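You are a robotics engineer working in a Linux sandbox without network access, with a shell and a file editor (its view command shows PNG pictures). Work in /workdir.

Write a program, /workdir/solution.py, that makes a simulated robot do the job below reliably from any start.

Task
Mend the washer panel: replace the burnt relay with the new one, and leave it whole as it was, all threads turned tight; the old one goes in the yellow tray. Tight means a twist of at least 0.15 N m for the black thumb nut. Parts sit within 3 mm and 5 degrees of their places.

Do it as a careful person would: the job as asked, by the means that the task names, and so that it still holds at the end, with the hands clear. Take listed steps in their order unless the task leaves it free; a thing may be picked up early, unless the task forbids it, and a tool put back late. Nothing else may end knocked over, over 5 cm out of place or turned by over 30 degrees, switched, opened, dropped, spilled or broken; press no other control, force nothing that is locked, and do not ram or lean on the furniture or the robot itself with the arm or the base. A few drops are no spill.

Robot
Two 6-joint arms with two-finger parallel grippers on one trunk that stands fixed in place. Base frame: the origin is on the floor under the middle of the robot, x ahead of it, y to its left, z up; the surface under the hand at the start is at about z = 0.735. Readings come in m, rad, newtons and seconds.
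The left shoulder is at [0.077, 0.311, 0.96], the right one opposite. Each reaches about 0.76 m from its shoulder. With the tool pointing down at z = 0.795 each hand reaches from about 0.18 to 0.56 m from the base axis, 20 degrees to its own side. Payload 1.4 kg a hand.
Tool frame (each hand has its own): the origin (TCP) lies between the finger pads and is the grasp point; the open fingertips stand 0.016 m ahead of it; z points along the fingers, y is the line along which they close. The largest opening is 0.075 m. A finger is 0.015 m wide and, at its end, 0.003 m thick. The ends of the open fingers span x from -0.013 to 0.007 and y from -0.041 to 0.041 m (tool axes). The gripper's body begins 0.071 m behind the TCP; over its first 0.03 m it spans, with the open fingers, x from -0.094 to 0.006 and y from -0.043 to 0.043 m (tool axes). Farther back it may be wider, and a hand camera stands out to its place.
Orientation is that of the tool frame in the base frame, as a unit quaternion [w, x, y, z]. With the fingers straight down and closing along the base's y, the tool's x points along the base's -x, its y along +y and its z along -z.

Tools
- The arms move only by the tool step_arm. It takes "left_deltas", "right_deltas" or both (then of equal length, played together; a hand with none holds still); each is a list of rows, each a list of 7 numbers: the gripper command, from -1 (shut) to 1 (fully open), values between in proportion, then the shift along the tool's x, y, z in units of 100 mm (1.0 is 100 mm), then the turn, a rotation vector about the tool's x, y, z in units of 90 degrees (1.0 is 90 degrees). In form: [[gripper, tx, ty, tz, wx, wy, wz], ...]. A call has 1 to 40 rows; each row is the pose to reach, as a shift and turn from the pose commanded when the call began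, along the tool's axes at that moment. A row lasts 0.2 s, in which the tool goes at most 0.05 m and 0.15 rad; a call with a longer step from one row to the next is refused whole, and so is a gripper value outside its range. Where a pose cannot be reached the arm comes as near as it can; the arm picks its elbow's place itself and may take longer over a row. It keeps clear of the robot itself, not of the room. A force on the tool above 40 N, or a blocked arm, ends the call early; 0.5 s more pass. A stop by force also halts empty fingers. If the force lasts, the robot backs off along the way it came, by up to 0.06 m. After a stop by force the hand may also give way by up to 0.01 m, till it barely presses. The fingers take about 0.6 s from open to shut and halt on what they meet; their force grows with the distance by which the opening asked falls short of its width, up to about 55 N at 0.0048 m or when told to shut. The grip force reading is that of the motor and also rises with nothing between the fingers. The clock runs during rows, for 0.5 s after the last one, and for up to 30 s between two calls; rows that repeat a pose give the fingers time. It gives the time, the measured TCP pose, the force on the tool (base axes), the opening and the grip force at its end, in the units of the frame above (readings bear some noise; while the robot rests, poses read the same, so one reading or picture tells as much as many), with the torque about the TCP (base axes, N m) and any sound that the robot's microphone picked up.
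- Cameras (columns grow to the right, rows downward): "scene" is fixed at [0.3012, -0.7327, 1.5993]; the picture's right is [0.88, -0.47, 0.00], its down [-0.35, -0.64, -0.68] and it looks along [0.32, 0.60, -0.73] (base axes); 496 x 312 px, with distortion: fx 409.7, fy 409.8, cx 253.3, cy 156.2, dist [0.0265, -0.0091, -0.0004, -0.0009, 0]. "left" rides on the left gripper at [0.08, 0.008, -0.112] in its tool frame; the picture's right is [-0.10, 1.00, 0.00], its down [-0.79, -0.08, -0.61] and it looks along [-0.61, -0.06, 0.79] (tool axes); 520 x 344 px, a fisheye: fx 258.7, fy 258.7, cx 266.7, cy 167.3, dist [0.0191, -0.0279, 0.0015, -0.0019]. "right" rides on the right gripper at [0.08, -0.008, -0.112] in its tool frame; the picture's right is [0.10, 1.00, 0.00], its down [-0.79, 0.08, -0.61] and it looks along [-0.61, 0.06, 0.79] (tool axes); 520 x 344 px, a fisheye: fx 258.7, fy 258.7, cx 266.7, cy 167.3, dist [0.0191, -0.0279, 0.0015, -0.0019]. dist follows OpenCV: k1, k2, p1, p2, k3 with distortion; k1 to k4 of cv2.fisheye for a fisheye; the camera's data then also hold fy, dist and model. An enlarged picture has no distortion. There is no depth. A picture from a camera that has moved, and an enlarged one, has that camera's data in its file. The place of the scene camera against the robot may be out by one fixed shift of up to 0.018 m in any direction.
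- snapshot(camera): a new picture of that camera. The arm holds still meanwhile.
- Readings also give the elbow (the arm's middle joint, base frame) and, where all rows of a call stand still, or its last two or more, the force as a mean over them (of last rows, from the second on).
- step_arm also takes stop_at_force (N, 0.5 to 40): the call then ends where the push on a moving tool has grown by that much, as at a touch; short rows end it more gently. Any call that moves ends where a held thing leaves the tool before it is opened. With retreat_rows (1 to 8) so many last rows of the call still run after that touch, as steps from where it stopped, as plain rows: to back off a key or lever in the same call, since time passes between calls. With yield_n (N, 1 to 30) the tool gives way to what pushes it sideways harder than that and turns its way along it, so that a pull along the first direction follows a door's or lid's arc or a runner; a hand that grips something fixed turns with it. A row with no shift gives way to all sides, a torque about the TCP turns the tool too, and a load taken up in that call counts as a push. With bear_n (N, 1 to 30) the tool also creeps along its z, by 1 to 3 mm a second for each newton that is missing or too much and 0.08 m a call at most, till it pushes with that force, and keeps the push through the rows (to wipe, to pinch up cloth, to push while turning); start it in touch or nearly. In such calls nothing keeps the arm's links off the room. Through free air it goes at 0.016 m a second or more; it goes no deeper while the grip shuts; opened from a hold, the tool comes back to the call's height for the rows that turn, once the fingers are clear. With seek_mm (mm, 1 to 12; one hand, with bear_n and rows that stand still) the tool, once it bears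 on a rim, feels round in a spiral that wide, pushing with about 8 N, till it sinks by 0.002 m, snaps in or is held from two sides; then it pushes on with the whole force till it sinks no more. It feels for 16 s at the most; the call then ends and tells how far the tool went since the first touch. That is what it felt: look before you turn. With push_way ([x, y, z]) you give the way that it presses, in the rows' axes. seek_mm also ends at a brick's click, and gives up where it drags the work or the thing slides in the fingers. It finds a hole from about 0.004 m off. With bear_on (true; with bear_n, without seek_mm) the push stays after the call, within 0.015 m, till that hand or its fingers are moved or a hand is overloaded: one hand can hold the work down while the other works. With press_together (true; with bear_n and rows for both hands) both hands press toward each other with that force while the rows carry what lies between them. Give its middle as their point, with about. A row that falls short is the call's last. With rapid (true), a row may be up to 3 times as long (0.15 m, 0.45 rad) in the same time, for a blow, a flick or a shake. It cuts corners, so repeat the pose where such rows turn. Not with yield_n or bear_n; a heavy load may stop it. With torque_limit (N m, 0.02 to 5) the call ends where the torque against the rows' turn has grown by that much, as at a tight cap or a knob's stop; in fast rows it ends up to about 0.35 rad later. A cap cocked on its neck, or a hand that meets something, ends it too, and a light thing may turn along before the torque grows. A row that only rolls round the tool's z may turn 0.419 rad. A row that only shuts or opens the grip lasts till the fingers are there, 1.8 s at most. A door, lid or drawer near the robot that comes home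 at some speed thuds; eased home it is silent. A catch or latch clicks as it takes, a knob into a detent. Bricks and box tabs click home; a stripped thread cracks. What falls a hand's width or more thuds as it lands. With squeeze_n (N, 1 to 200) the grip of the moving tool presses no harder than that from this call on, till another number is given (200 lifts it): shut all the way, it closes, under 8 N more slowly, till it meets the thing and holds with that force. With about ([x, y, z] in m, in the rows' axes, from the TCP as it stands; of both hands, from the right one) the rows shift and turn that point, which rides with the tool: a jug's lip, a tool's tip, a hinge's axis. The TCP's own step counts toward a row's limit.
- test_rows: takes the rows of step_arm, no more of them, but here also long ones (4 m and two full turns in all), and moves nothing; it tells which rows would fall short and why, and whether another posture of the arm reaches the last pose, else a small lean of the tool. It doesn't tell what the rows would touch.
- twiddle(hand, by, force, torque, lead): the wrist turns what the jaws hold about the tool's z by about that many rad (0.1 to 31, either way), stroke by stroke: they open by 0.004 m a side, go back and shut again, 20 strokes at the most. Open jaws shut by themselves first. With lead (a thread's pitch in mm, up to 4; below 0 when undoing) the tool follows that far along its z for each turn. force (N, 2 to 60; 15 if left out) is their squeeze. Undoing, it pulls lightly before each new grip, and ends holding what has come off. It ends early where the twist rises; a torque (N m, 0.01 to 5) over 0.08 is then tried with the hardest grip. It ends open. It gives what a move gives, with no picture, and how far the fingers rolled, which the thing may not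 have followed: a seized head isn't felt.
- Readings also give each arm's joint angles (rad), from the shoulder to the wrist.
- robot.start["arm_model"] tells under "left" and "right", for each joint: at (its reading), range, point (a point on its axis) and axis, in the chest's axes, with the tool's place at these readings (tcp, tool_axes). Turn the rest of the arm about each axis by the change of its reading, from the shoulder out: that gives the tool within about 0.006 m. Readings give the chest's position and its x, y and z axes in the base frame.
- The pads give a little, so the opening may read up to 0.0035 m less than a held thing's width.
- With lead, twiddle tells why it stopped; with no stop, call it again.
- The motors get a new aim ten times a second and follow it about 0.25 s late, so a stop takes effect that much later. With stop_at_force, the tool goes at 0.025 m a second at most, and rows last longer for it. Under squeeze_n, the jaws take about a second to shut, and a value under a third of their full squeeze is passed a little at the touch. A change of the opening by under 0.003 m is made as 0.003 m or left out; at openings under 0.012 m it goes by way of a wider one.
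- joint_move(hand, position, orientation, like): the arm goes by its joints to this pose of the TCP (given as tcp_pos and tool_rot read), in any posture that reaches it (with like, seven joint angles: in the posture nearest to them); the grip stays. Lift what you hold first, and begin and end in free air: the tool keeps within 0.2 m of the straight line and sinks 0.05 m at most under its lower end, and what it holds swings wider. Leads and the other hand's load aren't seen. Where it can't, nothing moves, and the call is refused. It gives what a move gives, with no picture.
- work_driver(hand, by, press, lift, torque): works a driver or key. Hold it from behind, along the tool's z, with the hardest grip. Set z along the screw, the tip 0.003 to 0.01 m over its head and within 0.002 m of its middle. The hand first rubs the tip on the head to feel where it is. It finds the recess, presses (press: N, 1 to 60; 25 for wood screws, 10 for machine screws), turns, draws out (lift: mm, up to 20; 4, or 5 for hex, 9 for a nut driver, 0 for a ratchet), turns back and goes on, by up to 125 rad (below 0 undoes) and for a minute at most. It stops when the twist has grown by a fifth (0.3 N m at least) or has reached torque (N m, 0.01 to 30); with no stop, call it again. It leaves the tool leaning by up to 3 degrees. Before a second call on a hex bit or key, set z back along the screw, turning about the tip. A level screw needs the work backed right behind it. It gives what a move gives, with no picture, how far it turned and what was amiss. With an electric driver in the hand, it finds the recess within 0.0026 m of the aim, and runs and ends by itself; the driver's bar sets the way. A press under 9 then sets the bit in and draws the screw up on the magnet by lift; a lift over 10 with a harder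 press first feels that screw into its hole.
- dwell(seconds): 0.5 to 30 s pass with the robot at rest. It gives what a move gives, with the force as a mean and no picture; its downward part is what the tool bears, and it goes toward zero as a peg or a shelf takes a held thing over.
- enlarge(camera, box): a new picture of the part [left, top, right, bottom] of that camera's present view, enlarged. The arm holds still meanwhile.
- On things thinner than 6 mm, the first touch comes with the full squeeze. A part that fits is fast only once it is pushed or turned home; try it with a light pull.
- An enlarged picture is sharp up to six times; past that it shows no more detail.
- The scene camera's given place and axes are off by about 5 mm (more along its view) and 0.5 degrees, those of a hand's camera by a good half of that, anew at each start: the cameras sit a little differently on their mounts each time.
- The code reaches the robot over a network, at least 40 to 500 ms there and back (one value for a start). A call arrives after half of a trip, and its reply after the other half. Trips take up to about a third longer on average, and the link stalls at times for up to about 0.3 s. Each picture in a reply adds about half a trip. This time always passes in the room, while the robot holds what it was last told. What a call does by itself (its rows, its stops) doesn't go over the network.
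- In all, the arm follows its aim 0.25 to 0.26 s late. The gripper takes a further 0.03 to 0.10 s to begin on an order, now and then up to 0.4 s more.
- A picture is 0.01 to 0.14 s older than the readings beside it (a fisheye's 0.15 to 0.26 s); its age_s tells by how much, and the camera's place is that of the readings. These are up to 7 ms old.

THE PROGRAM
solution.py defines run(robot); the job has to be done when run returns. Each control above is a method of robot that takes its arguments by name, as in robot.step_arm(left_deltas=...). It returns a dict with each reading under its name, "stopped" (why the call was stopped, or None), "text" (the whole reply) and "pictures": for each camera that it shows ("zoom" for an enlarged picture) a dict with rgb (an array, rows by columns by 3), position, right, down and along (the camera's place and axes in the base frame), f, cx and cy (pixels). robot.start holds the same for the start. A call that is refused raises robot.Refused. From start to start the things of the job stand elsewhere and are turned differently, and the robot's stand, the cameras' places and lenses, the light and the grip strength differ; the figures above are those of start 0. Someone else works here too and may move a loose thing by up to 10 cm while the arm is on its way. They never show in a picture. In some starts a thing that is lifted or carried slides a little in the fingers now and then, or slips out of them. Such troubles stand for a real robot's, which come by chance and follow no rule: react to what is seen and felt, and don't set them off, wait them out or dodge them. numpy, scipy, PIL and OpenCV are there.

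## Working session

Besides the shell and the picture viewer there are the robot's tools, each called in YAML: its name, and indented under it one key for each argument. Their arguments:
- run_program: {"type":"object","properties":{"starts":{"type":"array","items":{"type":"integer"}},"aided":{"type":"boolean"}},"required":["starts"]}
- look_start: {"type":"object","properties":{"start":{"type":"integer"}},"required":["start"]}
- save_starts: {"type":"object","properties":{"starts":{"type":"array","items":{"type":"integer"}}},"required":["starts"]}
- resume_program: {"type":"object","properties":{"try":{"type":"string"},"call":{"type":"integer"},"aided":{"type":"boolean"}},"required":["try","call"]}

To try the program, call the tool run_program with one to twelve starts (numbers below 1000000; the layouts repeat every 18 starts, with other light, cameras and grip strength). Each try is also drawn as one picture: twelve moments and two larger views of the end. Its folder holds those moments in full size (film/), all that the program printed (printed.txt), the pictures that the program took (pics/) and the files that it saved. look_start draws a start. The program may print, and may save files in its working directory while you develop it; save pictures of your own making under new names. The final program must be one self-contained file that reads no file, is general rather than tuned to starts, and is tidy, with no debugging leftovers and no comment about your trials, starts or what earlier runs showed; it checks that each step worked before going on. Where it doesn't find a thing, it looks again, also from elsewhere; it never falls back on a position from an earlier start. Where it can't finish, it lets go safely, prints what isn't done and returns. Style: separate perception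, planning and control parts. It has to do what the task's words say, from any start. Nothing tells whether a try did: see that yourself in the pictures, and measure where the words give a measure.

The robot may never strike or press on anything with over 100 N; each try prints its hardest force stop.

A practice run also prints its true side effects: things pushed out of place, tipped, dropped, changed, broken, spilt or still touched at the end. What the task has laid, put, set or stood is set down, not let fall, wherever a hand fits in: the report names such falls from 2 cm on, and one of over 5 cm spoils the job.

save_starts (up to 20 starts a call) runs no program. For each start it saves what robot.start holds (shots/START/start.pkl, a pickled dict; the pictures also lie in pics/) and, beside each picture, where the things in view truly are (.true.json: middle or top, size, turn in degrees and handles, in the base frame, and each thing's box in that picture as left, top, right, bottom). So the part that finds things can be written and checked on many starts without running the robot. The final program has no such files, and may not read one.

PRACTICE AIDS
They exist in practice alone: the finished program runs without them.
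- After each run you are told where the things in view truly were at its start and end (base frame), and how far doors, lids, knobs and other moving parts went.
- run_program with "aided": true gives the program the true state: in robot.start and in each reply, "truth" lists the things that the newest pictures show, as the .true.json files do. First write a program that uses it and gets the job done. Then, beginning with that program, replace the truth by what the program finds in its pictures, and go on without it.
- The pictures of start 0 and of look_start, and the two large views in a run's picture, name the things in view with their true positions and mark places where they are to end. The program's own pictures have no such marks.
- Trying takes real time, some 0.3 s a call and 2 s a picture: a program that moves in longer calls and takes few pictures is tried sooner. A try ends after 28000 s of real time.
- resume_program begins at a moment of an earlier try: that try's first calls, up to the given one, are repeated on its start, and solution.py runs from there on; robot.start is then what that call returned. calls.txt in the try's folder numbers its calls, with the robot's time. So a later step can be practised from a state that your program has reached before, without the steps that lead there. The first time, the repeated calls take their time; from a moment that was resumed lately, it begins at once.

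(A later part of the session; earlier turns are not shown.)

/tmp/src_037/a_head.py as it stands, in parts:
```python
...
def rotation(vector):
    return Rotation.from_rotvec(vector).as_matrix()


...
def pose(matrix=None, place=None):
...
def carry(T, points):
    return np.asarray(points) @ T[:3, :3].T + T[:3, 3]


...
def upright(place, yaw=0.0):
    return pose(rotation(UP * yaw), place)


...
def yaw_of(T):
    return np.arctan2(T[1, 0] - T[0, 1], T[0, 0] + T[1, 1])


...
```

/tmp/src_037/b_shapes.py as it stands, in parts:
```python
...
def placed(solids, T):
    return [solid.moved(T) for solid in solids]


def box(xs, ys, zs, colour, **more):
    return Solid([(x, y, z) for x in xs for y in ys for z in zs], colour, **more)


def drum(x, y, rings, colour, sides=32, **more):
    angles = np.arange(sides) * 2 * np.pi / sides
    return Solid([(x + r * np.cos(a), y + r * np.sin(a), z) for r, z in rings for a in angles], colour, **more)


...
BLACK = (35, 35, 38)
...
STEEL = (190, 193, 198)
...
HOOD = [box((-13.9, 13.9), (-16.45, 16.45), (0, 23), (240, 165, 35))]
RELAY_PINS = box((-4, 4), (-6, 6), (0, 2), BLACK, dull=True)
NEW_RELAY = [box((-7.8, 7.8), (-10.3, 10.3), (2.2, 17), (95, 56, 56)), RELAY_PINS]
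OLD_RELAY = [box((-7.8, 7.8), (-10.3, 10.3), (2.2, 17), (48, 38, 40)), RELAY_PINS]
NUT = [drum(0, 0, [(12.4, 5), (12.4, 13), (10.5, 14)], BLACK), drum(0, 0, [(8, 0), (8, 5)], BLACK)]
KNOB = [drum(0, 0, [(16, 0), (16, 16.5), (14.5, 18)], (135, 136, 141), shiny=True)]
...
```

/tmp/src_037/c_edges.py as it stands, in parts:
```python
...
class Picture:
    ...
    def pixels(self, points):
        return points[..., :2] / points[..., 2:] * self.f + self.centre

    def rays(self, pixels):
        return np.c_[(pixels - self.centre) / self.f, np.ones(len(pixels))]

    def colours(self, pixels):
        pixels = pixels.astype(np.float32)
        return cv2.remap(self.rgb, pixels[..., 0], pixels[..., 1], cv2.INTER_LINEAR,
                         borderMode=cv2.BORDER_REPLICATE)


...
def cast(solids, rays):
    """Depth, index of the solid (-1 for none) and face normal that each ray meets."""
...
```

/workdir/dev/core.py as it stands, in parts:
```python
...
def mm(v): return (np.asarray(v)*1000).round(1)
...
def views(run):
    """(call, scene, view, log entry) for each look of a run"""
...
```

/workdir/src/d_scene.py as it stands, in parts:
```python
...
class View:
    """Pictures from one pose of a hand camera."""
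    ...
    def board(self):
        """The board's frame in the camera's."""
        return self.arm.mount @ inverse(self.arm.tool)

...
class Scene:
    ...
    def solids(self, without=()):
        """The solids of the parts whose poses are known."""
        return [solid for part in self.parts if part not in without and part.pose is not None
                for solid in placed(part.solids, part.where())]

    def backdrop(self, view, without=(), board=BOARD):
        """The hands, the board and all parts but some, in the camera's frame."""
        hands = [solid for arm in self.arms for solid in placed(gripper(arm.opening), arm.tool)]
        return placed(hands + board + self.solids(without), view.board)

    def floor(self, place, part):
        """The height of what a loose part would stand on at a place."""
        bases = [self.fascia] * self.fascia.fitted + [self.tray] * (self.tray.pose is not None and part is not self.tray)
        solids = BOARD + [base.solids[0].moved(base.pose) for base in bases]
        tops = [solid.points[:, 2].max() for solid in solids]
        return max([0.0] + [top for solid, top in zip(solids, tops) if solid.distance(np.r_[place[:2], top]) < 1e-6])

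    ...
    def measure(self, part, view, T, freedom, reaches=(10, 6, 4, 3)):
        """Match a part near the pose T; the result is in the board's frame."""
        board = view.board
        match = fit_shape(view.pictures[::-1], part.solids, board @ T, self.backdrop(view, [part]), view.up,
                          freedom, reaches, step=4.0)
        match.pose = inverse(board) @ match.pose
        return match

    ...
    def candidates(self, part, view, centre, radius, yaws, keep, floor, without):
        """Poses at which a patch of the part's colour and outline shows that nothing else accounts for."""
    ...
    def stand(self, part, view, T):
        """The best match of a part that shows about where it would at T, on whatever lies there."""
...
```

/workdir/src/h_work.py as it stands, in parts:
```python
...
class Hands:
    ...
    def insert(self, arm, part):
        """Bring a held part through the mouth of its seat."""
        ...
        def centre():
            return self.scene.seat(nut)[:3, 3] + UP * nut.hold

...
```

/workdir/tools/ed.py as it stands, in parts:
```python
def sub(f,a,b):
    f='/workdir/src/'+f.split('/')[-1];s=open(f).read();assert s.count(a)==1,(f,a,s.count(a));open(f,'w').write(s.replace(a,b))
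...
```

View /tmp/m.png

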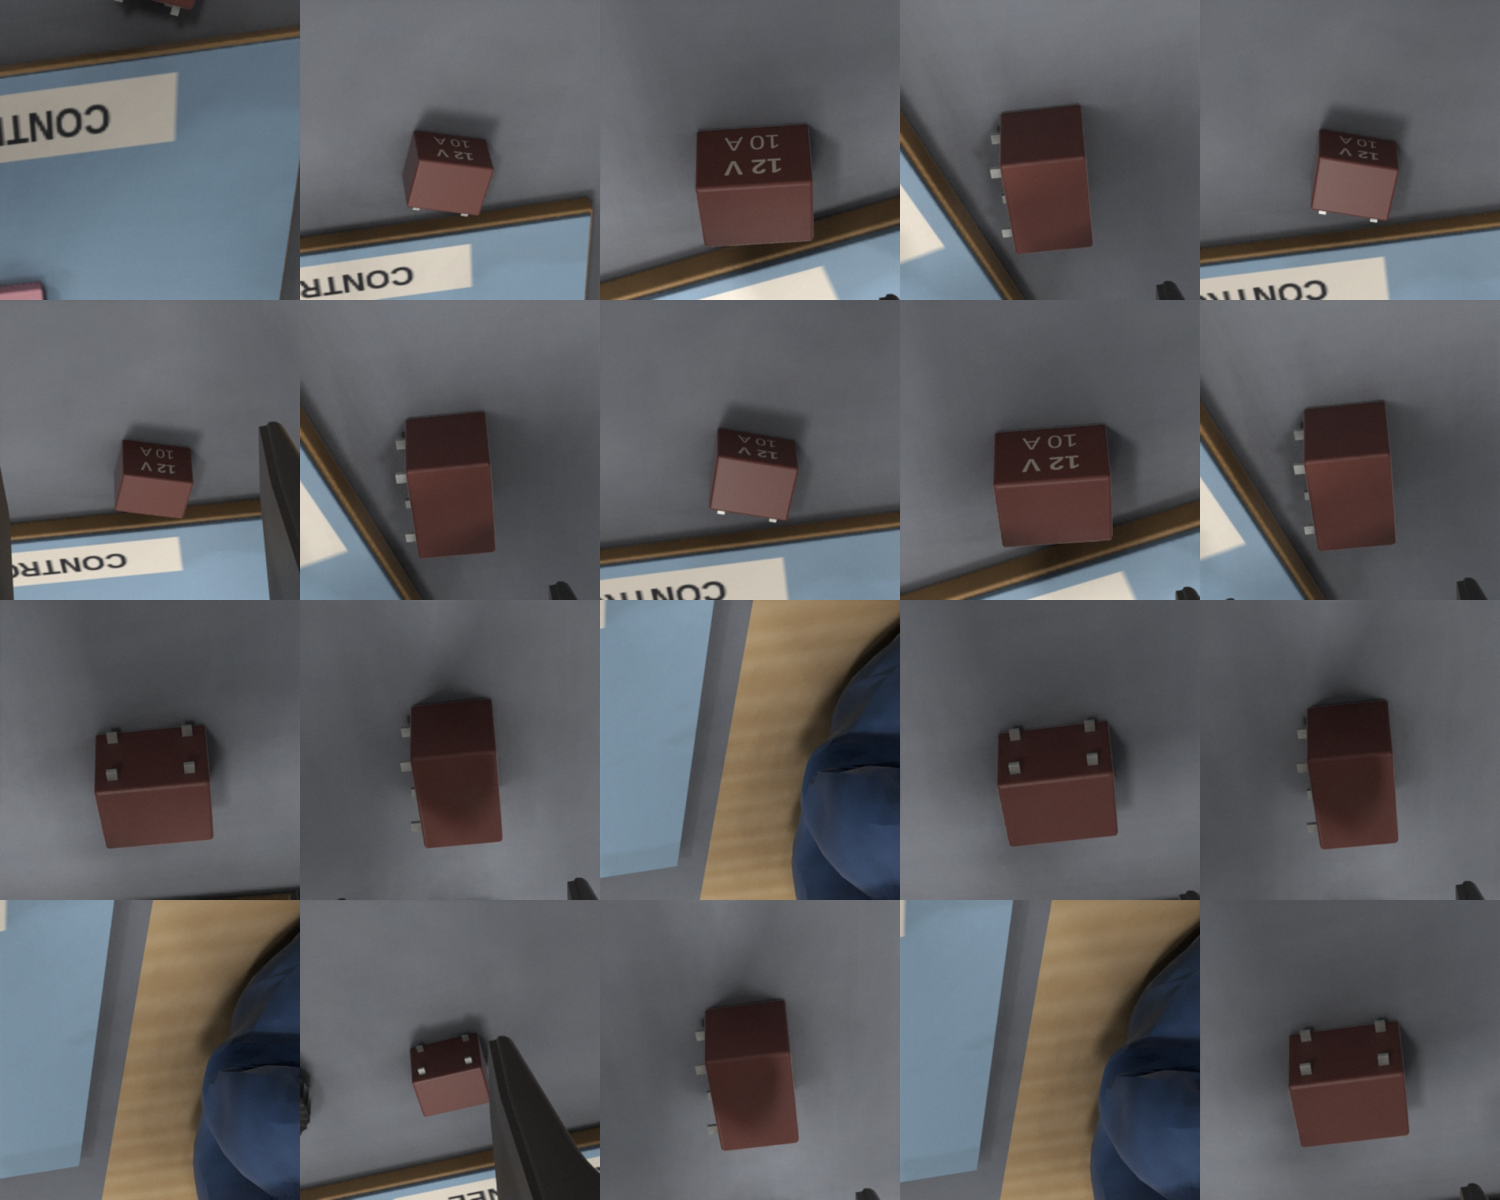

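```bash
cd /workdir; cp -r src /tmp/src_before_lying; cat > /tmp/e.py <<'E'
import sys;sys.path.insert(0,'/workdir/tools')
from ed import *
sub('src/b_shapes.py','''RELAY_PINS = box((-4, 4), (-6, 6), (0, 2), BLACK, dull=True)
NEW_RELAY = [box((-7.8, 7.8), (-10.3, 10.3), (2.2, 17), (95, 56, 56)), RELAY_PINS]
OLD_RELAY = [box((-7.8, 7.8), (-10.3, 10.3), (2.2, 17), (48, 38, 40)), RELAY_PINS]
''','''RELAY_PINS = [box((3.1 * r, 4.7 * r), (6.4 * s, 8 * s), (0, 2.2), STEEL, dull=True) for r in (-1, 1) for s in (-1, 1)]
NEW_RELAY = [box((-7.8, 7.8), (-10.3, 10.3), (2.2, 17), (95, 56, 56)), *RELAY_PINS]
OLD_RELAY = [box((-7.8, 7.8), (-10.3, 10.3), (2.2, 17), (48, 38, 40)), *RELAY_PINS]
''')
sub('src/b_shapes.py','''def box(xs, ys, zs, colour, **more):''','''def resting(solids, turn):
    """The pose in which solids, so turned, touch the ground with the first one's middle over the origin."""
    middle = turn @ solids[0].points.mean(0)
    return pose(turn, [-middle[0], -middle[1], -min((solid.points @ turn[2]).min() for solid in solids)])


def box(xs, ys, zs, colour, **more):''')
sub('src/b_shapes.py','''NUT = [drum(0, 0, [(12.4, 5)''','''STANDING = np.eye(4)
RELAY_RESTS = [STANDING] + [resting(NEW_RELAY, rotation([0, tip * DEG, 0]) @ rotation(UP * roll * DEG))
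                            for tip, roll in ((90, 0), (90, 90), (180, 0))]      # on its pins, two sides and its top
NUT = [drum(0, 0, [(12.4, 5)''')
E
python3 /tmp/e.py; cat tools/ed.py
cat > /tmp/cue.py <<'E'
import sys;sys.path.insert(0,'/workdir/dev')
from core import *
def lay(p,rest):
    p.rest=rest;p.solids=placed(NEW_RELAY,rest);p.size=np.ptp(np.vstack([s.points for s in p.solids]),axis=0)
def cues(pic,T,others):
    x,y=np.meshgrid(np.arange(-7,7.1,0.2)*MM,np.arange(-9,9.1,0.2)*MM,indexing='ij')
    P=carry(T,np.stack([x,y,np.full_like(x,0.017)],-1))
    g=pic.colours(pic.pixels(P))[...,1]**2
    r=(g+30)/(cv2.morphologyEx(g,cv2.MORPH_OPEN,np.ones((15,15)))+30)
    c=(abs(x)<6*MM)&(abs(y)<4.5*MM)
    facing=-T[:3,2]@P[35,45]/np.linalg.norm(P[35,45])
    pins=np.array([(3.9*a,7.2*b,0.5) for a in(-1,1) for b in(-1,1)])*MM
    X=carry(T,pins);shown=cast(placed(NEW_RELAY[:1],T)+others,pic.rays(pic.pixels(X)))[0]>X[:,2]
    jit=np.array([(a,b,c) for a in(-.4,0,.4) for b in(-.5,0,.5) for c in(-.3,0.3)])*MM
    def col(dy): return pic.colours(pic.pixels(carry(T,pins[:,None]+jit+[0,dy*MM,0]))).mean(-1)
    m=col(0);con=np.minimum(np.log((m+5)/(col(-2.2)+5)),np.log((m+5)/(col(2.2)+5))).max(1)
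    return facing,(r[c]>1.5).mean(),np.percentile(r[c],88),con[shown]
def closeups(run):
    V=views(run)
    for n,(sc,v,e) in V.items():
        p=sc.new_relay
        if not e['after'] or p.hand or p.fitted: continue
        aim=e['scene']['aim']
        if aim[1]<0.18 and (p.pose is None or np.linalg.norm(aim[:2]-p.pose[:2,3])>0.012): continue
        yield n,sc,v,e
for run in sys.argv[1:]:
  for n,sc,v,e in closeups(run):
    if n>400: continue
    p=sc.new_relay;centre=e['scene']['aim'];lay(p,STANDING)
    yaws=np.arange(-90,90,5)*DEG
    for T in sc.candidates(p,v,centre,0.15 if abs(centre[2]-.01)<1e-6 else 0.05,yaws,1,sc.floor(centre,p),[p]):
        aim=carry(v.board@T,UP*p.size[2]/2)
        pics=[q for q in e['after'] if np.linalg.norm(q.pixels(aim)-260)<120]
        if not pics: continue
        close=View(v.arm,pics[:1]);print(run,n,mm(T[:3,3]))
        for k,rest in enumerate(RELAY_RESTS):
            lay(p,rest);t0=time.time();m=sc.stand(p,close,T);t1=time.time()-t0
            for a in range(4):
                if a%2 and k!=2: continue
                m2=sc.measure(p,close,m.pose@upright([0,0,0],a*np.pi/2),[0.002,0.002,0.0005,0.002,0.002,0.05],(8,6,5))
                f,ink,pc,con=cues(pics[0],close.board@m2.pose@rest,sc.backdrop(close,[p]))
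                if m2.share>0.45: print(f'   rest {k} yaw {yaw_of(m2.pose)/DEG:5.0f} n={m2.count} s={m2.share:.2f} facing {f:.2f} ink {ink:.2f} {pc:.2f}',con.round(2),f'{t1:.2f}s')
E
python3 /tmp/cue.py 038_start119 | head -120
```

```text
def sub(f,a,b):
    f='/workdir/src/'+f.split('/')[-1];s=open(f).read();assert s.count(a)==1,(f,a,s.count(a));open(f,'w').write(s.replace(a,b))
def between(f,a,b,new):
    f='/workdir/src/'+f.split('/')[-1];s=open(f).read();assert s.count(a)==1,(f,a,s.count(a));i=s.index(a);j=s.index(b,i+1) if b else len(s);open(f,'w').write(s[:i]+new+s[j:])
038_start119 25 [-104.8  292.     0. ]
   rest 0 yaw   -16 n=124 s=0.86 facing 0.84 ink 0.00 1.10 [] 0.25s
   rest 0 yaw   164 n=125 s=0.86 facing 0.84 ink 0.00 1.10 [] 0.25s
   rest 1 yaw   -17 n=139 s=1.00 facing -0.50 ink 0.00 1.09 [ 0.02 -0.05  0.03 -0.01] 0.17s
   rest 1 yaw   163 n=142 s=0.99 facing 0.46 ink 0.44 6.36 [] 0.17s
   rest 3 yaw   -17 n=120 s=0.85 facing -0.85 ink 0.15 2.30 [0.01 0.   0.02 0.02] 0.17s
   rest 3 yaw   163 n=122 s=0.84 facing -0.85 ink 0.17 2.72 [0.02 0.02 0.   0.01] 0.17s
038_start119 258 [-107.6  296.5    0. ]
   rest 0 yaw   -18 n=180 s=0.99 facing 0.72 ink 0.00 1.11 [] 0.19s
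   rest 0 yaw   162 n=176 s=0.99 facing 0.72 ink 0.00 1.11 [] 0.19s
   rest 1 yaw   -17 n=170 s=0.99 facing -0.70 ink 0.00 1.11 [0.06 0.03 0.07 0.03] 0.19s
   rest 1 yaw   163 n=178 s=0.99 facing 0.65 ink 0.34 9.82 [] 0.19s
   rest 2 yaw   122 n=96 s=0.49 facing 0.48 ink 0.13 1.82 [] 0.19s
   rest 2 yaw  -148 n=94 s=0.46 facing 0.38 ink 0.09 1.35 [] 0.19s
   rest 2 yaw   -57 n=94 s=0.49 facing -0.55 ink 0.05 1.21 [ 0.02  0.66 -0.03 -0.11] 0.19s
   rest 2 yaw    31 n=87 s=0.47 facing -0.46 ink 0.03 1.22 [-0.39  0.23 -0.    0.07] 0.19s
   rest 3 yaw   -18 n=158 s=0.87 facing -0.76 ink 0.33 9.34 [0.01 0.02 0.01 0.02] 0.20s
   rest 3 yaw   162 n=158 s=0.87 facing -0.76 ink 0.32 9.38 [0.02 0.01 0.02 0.  ] 0.20s
038_start119 262 [-104.1  289.     0. ]
   rest 0 yaw   -18 n=143 s=0.58 facing 0.77 ink 0.00 1.15 [] 0.17s
   rest 0 yaw   162 n=146 s=0.59 facing 0.77 ink 0.00 1.15 [] 0.17s
   rest 1 yaw   -17 n=209 s=1.00 facing -0.09 ink 0.02 1.14 [ 0.02 -0.01  0.    0.  ] 0.17s
   rest 1 yaw   163 n=189 s=1.00 facing 0.00 ink 0.00 1.21 [0.65 0.78 0.39 0.56] 0.17s
   rest 2 yaw   -15 n=126 s=0.64 facing -0.12 ink 0.03 1.15 [ 0.02 -0.01  0.03  0.01] 0.18s
   rest 2 yaw    73 n=107 s=0.49 facing -0.64 ink 0.00 1.14 [0.07 0.13 0.06 0.11] 0.18s
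   rest 2 yaw   163 n=90 s=0.54 facing 0.01 ink 0.00 1.15 [ 0.63  0.4  -0.02] 0.18s
   rest 2 yaw  -107 n=100 s=0.45 facing 0.59 ink 0.03 1.26 [] 0.18s
   rest 3 yaw   -18 n=116 s=0.70 facing -0.80 ink 0.03 1.26 [-0.01  0.01 -0.01 -0.05] 0.18s
   rest 3 yaw   162 n=114 s=0.67 facing -0.80 ink 0.03 1.26 [-0.03 -0.01  0.02 -0.  ] 0.18s
038_start119 269 [-105.7  294.6    0. ]
   rest 0 yaw   -16 n=112 s=0.72 facing 0.88 ink 0.00 1.08 [] 0.20s
   rest 0 yaw   164 n=95 s=0.61 facing 0.88 ink 0.00 1.07 [] 0.20s
   rest 1 yaw   -17 n=128 s=0.85 facing -0.47 ink 0.00 1.07 [0.01 0.04 0.09 0.05] 0.18s
   rest 1 yaw   163 n=135 s=0.86 facing 0.42 ink 0.44 6.34 [] 0.18s
   rest 3 yaw   -17 n=116 s=0.73 facing -0.89 ink 0.17 2.83 [0.01 0.01 0.   0.  ] 0.21s
   rest 3 yaw   163 n=115 s=0.74 facing -0.89 ink 0.18 3.03 [0.   0.   0.01 0.02] 0.21s
038_start119 276 [-109.7  294.6    0. ]
   rest 0 yaw   163 n=101 s=0.96 facing 0.72 ink 0.00 1.10 [] 0.18s
   rest 0 yaw   -17 n=100 s=0.96 facing 0.72 ink 0.00 1.10 [] 0.18s
   rest 1 yaw   161 n=101 s=0.97 facing 0.64 ink 0.45 7.74 [] 0.17s
   rest 1 yaw   -19 n=97 s=0.97 facing -0.67 ink 0.00 1.09 [-0.01  0.07  0.08 -0.03] 0.17s
   rest 2 yaw    73 n=55 s=0.54 facing -0.19 ink 0.00 1.15 [0.04 0.03 0.04 0.03] 0.17s
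   rest 2 yaw   163 n=55 s=0.48 facing 0.65 ink 0.25 4.78 [] 0.17s
   rest 3 yaw   -18 n=91 s=0.88 facing -0.74 ink 0.36 6.71 [0.02 0.03 0.01 0.05] 0.17s
   rest 3 yaw   162 n=95 s=0.90 facing -0.74 ink 0.35 6.72 [0.05 0.01 0.03 0.02] 0.17s
038_start119 280 [-102.9  289.1    0. ]
   rest 0 yaw   -18 n=145 s=0.60 facing 0.77 ink 0.00 1.16 [] 0.18s
   rest 0 yaw   162 n=145 s=0.60 facing 0.77 ink 0.00 1.16 [] 0.18s
   rest 1 yaw   -17 n=240 s=1.00 facing -0.07 ink 0.03 1.20 [ 0.03 -0.    0.01 -0.01] 0.18s
   rest 1 yaw   163 n=240 s=1.00 facing -0.02 ink 0.00 1.17 [0.63 0.81 0.47 0.52] 0.18s
   rest 2 yaw   -18 n=175 s=0.72 facing -0.07 ink 0.03 1.21 [ 0.01 -0.02  0.04  0.01] 0.17s
   rest 2 yaw    72 n=126 s=0.53 facing -0.65 ink 0.00 1.16 [0.04 0.16 0.08 0.14] 0.17s
   rest 2 yaw   162 n=176 s=0.72 facing -0.02 ink 0.00 1.17 [ 0.54  0.61  0.48 -0.  ] 0.17s
   rest 2 yaw  -108 n=120 s=0.51 facing 0.59 ink 0.04 1.30 [] 0.17s
   rest 3 yaw   -17 n=187 s=0.84 facing -0.80 ink 0.03 1.26 [ 0.   -0.12  0.01 -0.19] 0.19s
   rest 3 yaw   163 n=187 s=0.84 facing -0.80 ink 0.03 1.26 [-0.19  0.01 -0.11  0.  ] 0.19s
038_start119 287 [-105.7  294.7    0. ]
   rest 0 yaw   -17 n=82 s=0.52 facing 0.89 ink 0.00 1.08 [] 0.19s
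   rest 0 yaw   164 n=84 s=0.53 facing 0.89 ink 0.00 1.08 [] 0.19s
   rest 1 yaw   -17 n=131 s=0.85 facing -0.46 ink 0.00 1.08 [0.06 0.03 0.04 0.01] 0.18s
   rest 1 yaw   163 n=138 s=0.86 facing 0.42 ink 0.45 6.23 [] 0.18s
   rest 3 yaw   -17 n=118 s=0.74 facing -0.90 ink 0.16 2.57 [-0.    0.01  0.01  0.02] 0.18s
   rest 3 yaw   163 n=120 s=0.75 facing -0.90 ink 0.17 2.87 [0.02 0.01 0.01 0.  ] 0.18s
038_start119 294 [-105.9  295.4    0. ]
   rest 0 yaw   -18 n=183 s=0.92 facing 0.77 ink 0.00 1.14 [] 0.19s
   rest 0 yaw   162 n=182 s=0.91 facing 0.77 ink 0.00 1.14 [] 0.19s
   rest 1 yaw   -17 n=193 s=0.99 facing -0.64 ink 0.00 1.13 [0.02 0.05 0.07 0.06] 0.20s
   rest 1 yaw   163 n=200 s=0.99 facing 0.59 ink 0.35 9.21 [] 0.20s
   rest 2 yaw    72 n=117 s=0.60 facing -0.04 ink 0.00 1.15 [ 0.05 -0.02  0.02  0.02] 0.19s
   rest 2 yaw   162 n=103 s=0.55 facing 0.60 ink 0.18 4.55 [] 0.19s
   rest 2 yaw  -108 n=119 s=0.60 facing -0.04 ink 0.09 1.22 [-0.04 -0.02  0.   -0.04] 0.19s
   rest 2 yaw   -18 n=97 s=0.53 facing -0.65 ink 0.00 1.14 [-0.25  0.2  -0.22  0.24] 0.19s
   rest 3 yaw   -18 n=195 s=0.97 facing -0.80 ink 0.30 7.87 [0.01 0.02 0.03 0.01] 0.20s
   rest 3 yaw   162 n=198 s=0.99 facing -0.80 ink 0.31 8.00 [0.01 0.03 0.02 0.01] 0.20s
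038_start119 298 [-103.3  288.4    0. ]
   rest 0 yaw   -18 n=156 s=0.63 facing 0.77 ink 0.00 1.15 [] 0.18s
   rest 0 yaw   162 n=156 s=0.63 facing 0.77 ink 0.00 1.16 [] 0.18s
   rest 1 yaw   -17 n=244 s=1.00 facing -0.08 ink 0.02 1.16 [0.01 0.01 0.03 0.  ] 0.18s
   rest 1 yaw   163 n=243 s=1.00 facing -0.01 ink 0.00 1.14 [0.63 0.76 0.44 0.53] 0.18s
   rest 2 yaw   -15 n=129 s=0.77 facing -0.10 ink 0.02 1.18 [ 0.02 -0.02  0.02 -0.  ] 0.17s
   rest 2 yaw    76 n=98 s=0.61 facing -0.64 ink 0.00 1.15 [0.03 0.14 0.05 0.11] 0.17s
   rest 2 yaw   165 n=130 s=0.80 facing 0.01 ink 0.00 1.19 [0.58 0.39 0.01] 0.17s
   rest 2 yaw  -104 n=89 s=0.55 facing 0.58 ink 0.04 1.27 [] 0.17s
   rest 3 yaw   -17 n=119 s=0.52 facing -0.80 ink 0.03 1.24 [ 0.01 -0.06 -0.01 -0.1 ] 0.18s
   rest 3 yaw   163 n=128 s=0.55 facing -0.80 ink 0.03 1.24 [-0.09 -0.01 -0.06  0.01] 0.18s
038_start119 315 [-130.8  209.4    0. ]
   rest 0 yaw  -180 n=188 s=0.79 facing 0.71 ink 0.00 1.14 [] 0.20s
   rest 0 yaw     0 n=187 s=0.79 facing 0.71 ink 0.00 1.14 [] 0.20s
   rest 1 yaw  -180 n=190 s=0.80 facing 0.65 ink 0.00 1.33 [] 0.21s
   rest 1 yaw     0 n=188 s=0.82 facing -0.70 ink 0.00 1.14 [0.82 0.75 0.9  0.87] 0.21s
   rest 2 yaw   180 n=108 s=0.65 facing 0.64 ink 0.07 1.39 [] 0.21s
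   rest 2 yaw   -91 n=104 s=0.62 facing -0.10 ink 0.05 1.27 [0.65 0.21 0.1  0.01] 0.21s
   rest 2 yaw    -0 n=108 s=0.68 facing -0.69 ink 0.04 1.17 [-0.    0.1   0.06  0.03] 0.21s
   rest 2 yaw    89 n=104 s=0.61 facing 0.01 ink 0.03 1.23 [ 0.01 -0.   -0.01] 0.21s
   rest 3 yaw  -180 n=194 s=0.82 facing -0.75 ink 0.00 1.30 [0.04 0.02 0.03 0.01] 0.25s
   rest 3 yaw     0 n=194 s=0.82 facing -0.75 ink 0.00 1.30 [0.01 0.03 0.02 0.04] 0.25s
038_start119 319 [-124.2  213.8    0. ]
   rest 0 yaw     0 n=163 s=0.66 facing 0.77 ink 0.00 1.18 [] 0.20s
   rest 0 yaw  -180 n=165 s=0.67 facing 0.77 ink 0.00 1.18 [] 0.20s
   rest 1 yaw     0 n=242 s=1.00 facing -0.01 ink 0.00 1.14 [0.09 0.42 0.06 0.4 ] 0.20s
   rest 1 yaw  -180 n=244 s=1.00 facing -0.08 ink 0.02 1.19 [ 0.01 -0.01 -0.01  0.  ] 0.20s
   rest 2 yaw     0 n=179 s=0.72 facing -0.01 ink 0.00 1.13 [ 0.28  0.09  0.42 -0.05] 0.22s
   rest 2 yaw    90 n=119 s=0.50 facing 0.58 ink 0.05 1.38 [] 0.22s
   rest 2 yaw  -180 n=179 s=0.72 facing -0.08 ink 0.01 1.19 [ 0.02 -0.06  0.   -0.01] 0.22s
   rest 2 yaw   -90 n=128 s=0.54 facing -0.64 ink 0.00 1.16 [0.05 0.12 0.01 0.13] 0.22s
   rest 3 yaw     1 n=190 s=0.84 facing -0.80 ink 0.04 1.32 [-0.17  0.02 -0.2   0.01] 0.20s
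   rest 3 yaw  -179 n=190 s=0.84 facing -0.80 ink 0.04 1.32 [ 0.01 -0.2   0.02 -0.17] 0.20s
038_start119 326 [ 12.2 350.2   0. ]
038_start119 331 [-130.1  210.     0. ]
   rest 0 yaw     0 n=192 s=0.80 facing 0.77 ink 0.02 1.16 [] 0.21s
   rest 0 yaw  -180 n=190 s=0.79 facing 0.77 ink 0.00 1.16 [] 0.21s
   rest 1 yaw     0 n=215 s=0.93 facing -0.64 ink 0.00 1.15 [0.75 0.85 0.87 0.84] 0.21s
   rest 1 yaw  -180 n=217 s=0.91 facing 0.59 ink 0.00 1.31 [] 0.21s
   rest 3 yaw     0 n=192 s=0.81 facing -0.80 ink 0.06 1.33 [0.04 0.03 0.01 0.04] 0.20s
   rest 3 yaw  -180 n=192 s=0.81 facing -0.80 ink 0.06 1.33 [0.04 0.01 0.03 0.04] 0.20s
038_start119 335 [-124.9  213.7    0. ]
   rest 0 yaw     0 n=142 s=0.58 facing 0.77 ink 0.00 1.19 [] 0.20s
   rest 0 yaw  -180 n=141 s=0.58 facing 0.77 ink 0.00 1.19 [] 0.20s
   rest 1 yaw     0 n=240 s=0.99 facing -0.02 ink 0.00 1.13 [0.06 0.31 0.05 0.4 ] 0.28s
   rest 1 yaw  -180 n=241 s=0.99 facing -0.07 ink 0.02 1.27 [ 0.01 -0.01  0.02 -0.01] 0.28s
```

```bash
cd /workdir; python3 /tmp/cue.py 038_start108 038_start109 038_start110 038_start111 038_start112 038_start113 038_start114 038_start115 038_start118 038_start121 038_start122 | grep -v "rest [23]" | awk '{ if ($1=="rest") { if ($2=="0") { if (!d) print last, $0; d=1 } else if ($10>0.05) print "          ", $0 } else {last=$1" "$2; d=0} }' | cut -c1-130
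```

```text
038_start108 18    rest 0 yaw   -33 n=124 s=0.75 facing 0.80 ink 0.35 5.40 [] 0.37s
              rest 1 yaw   -33 n=100 s=0.65 facing -0.54 ink 0.20 3.20 [0.02 0.02 0.02 0.03] 0.35s
038_start108 249    rest 0 yaw   -32 n=231 s=0.94 facing 0.77 ink 0.33 9.68 [] 0.24s
038_start108 261    rest 0 yaw  -179 n=236 s=0.98 facing 0.76 ink 0.32 8.19 [] 0.23s
              rest 1 yaw     1 n=205 s=0.88 facing -0.65 ink 0.30 8.32 [0.02 0.05 0.02 0.01] 0.24s
038_start109 18    rest 0 yaw  -144 n=115 s=0.96 facing 0.91 ink 0.38 8.41 [] 0.22s
              rest 1 yaw  -144 n=74 s=0.65 facing 0.37 ink 0.08 1.11 [] 0.21s
              rest 1 yaw    36 n=76 s=0.68 facing -0.42 ink 0.36 8.53 [-0.   -0.04 -0.01 -0.03] 0.21s
038_start109 247    rest 0 yaw  -144 n=245 s=0.99 facing 0.77 ink 0.32 9.04 [] 0.20s
              rest 1 yaw    36 n=240 s=1.00 facing -0.65 ink 0.31 8.86 [ 0.03  0.02  0.01 -0.01] 0.22s
038_start110 18    rest 0 yaw    22 n=125 s=0.77 facing 0.89 ink 0.29 5.00 [] 0.22s
038_start110 238    rest 0 yaw    22 n=222 s=0.90 facing 0.76 ink 0.30 9.60 [] 0.21s
038_start110 254    rest 0 yaw   -50 n=193 s=0.80 facing 0.76 ink 0.27 7.34 [] 0.23s
              rest 1 yaw   -50 n=232 s=1.00 facing -0.65 ink 0.27 7.58 [0.05 0.02 0.06 0.04] 0.21s
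038_start111 18    rest 0 yaw   -23 n=126 s=0.88 facing 0.95 ink 0.32 4.69 [] 0.20s
              rest 1 yaw   -23 n=99 s=0.71 facing -0.33 ink 0.33 4.32 [ 0.03  0.03 -0.08 -0.02] 0.18s
038_start111 242    rest 0 yaw   -22 n=163 s=0.95 facing 0.77 ink 0.34 8.76 [] 0.17s
038_start111 258    rest 0 yaw  -180 n=234 s=0.97 facing 0.76 ink 0.33 7.75 [] 0.20s
              rest 1 yaw     0 n=215 s=0.91 facing -0.65 ink 0.31 7.88 [0.04 0.01 0.05 0.07] 0.21s
038_start112 22    rest 0 yaw   -55 n=104 s=0.73 facing 0.94 ink 0.40 9.58 [] 0.53s
038_start112 247    rest 0 yaw   -55 n=195 s=0.89 facing 0.77 ink 0.35 7.89 [] 0.56s
              rest 1 yaw   -55 n=204 s=0.96 facing -0.64 ink 0.32 7.52 [0.06 0.07 0.06 0.04] 0.56s
              rest 1 yaw   125 n=208 s=0.95 facing 0.59 ink 0.10 1.49 [] 0.56s
038_start113 18    rest 0 yaw   -35 n=116 s=0.78 facing 0.89 ink 0.38 7.64 [] 0.23s
              rest 1 yaw   -35 n=100 s=0.75 facing -0.27 ink 0.12 1.50 [ 0.02 -0.04  0.01 -0.  ] 0.22s
038_start113 262    rest 0 yaw   -35 n=193 s=0.79 facing 0.57 ink 0.33 6.37 [] 0.23s
              rest 1 yaw   -35 n=194 s=0.80 facing -0.81 ink 0.26 4.88 [0.02 0.03 0.02 0.02] 0.23s
038_start114 18    rest 0 yaw   -93 n=145 s=0.95 facing 0.81 ink 0.34 8.55 [] 0.21s
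038_start114 240    rest 0 yaw    88 n=167 s=0.94 facing 0.77 ink 0.29 8.32 [] 0.41s
              rest 1 yaw   -92 n=77 s=0.83 facing -0.64 ink 0.24 7.43 [0.02 0.02] 0.39s
038_start115 19    rest 0 yaw   -90 n=116 s=0.72 facing 0.78 ink 0.38 4.88 [] 0.21s
038_start115 232    rest 0 yaw    86 n=206 s=1.00 facing 0.86 ink 0.33 8.00 [] 0.21s
              rest 1 yaw    86 n=142 s=0.80 facing -0.26 ink 0.11 1.28 [-0.02  0.   -0.04  0.01] 0.20s
038_start115 236    rest 0 yaw    86 n=253 s=1.00 facing 0.76 ink 0.33 8.26 [] 0.21s
038_start115 247    rest 0 yaw  -180 n=222 s=0.92 facing 0.76 ink 0.32 6.20 [] 0.22s
              rest 1 yaw     0 n=231 s=0.99 facing -0.65 ink 0.31 6.15 [0.03 0.03 0.03 0.  ] 0.22s
038_start118 18    rest 0 yaw   -45 n=131 s=0.82 facing 0.91 ink 0.35 5.53 [] 0.43s
              rest 1 yaw   -45 n=107 s=0.78 facing -0.26 ink 0.15 2.02 [-0.03 -0.03  0.06 -0.05] 0.40s
038_start118 255    rest 0 yaw   -45 n=208 s=0.86 facing 0.77 ink 0.33 8.82 [] 0.44s
038_start118 270    rest 0 yaw   180 n=232 s=0.97 facing 0.76 ink 0.34 8.15 [] 0.22s
              rest 1 yaw     0 n=224 s=0.96 facing -0.65 ink 0.32 8.23 [0.03 0.03 0.05 0.03] 0.20s
038_start121 18    rest 0 yaw    -9 n=120 s=0.94 facing 0.90 ink 0.28 4.61 [] 0.23s
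              rest 1 yaw    -8 n=117 s=0.98 facing -0.45 ink 0.29 4.92 [ 0.02  0.03 -0.01  0.01] 0.21s
038_start121 236    rest 0 yaw    -7 n=215 s=1.00 facing 0.77 ink 0.29 11.11 [] 0.41s
              rest 1 yaw    -7 n=210 s=1.00 facing -0.63 ink 0.25 10.47 [0.05 0.04 0.05 0.04] 0.38s
038_start122 18    rest 0 yaw    61 n=141 s=0.89 facing 0.80 ink 0.36 7.17 [] 0.16s
              rest 1 yaw    61 n=85 s=0.61 facing -0.38 ink 0.18 4.08 [0.05 0.02 0.   0.06] 0.17s
038_start122 232    rest 0 yaw  -119 n=210 s=0.84 facing 0.78 ink 0.31 10.91 [] 0.18s
              rest 1 yaw    61 n=169 s=0.98 facing -0.63 ink 0.29 10.08 [0.04 0.03 0.04 0.06] 0.17s
```

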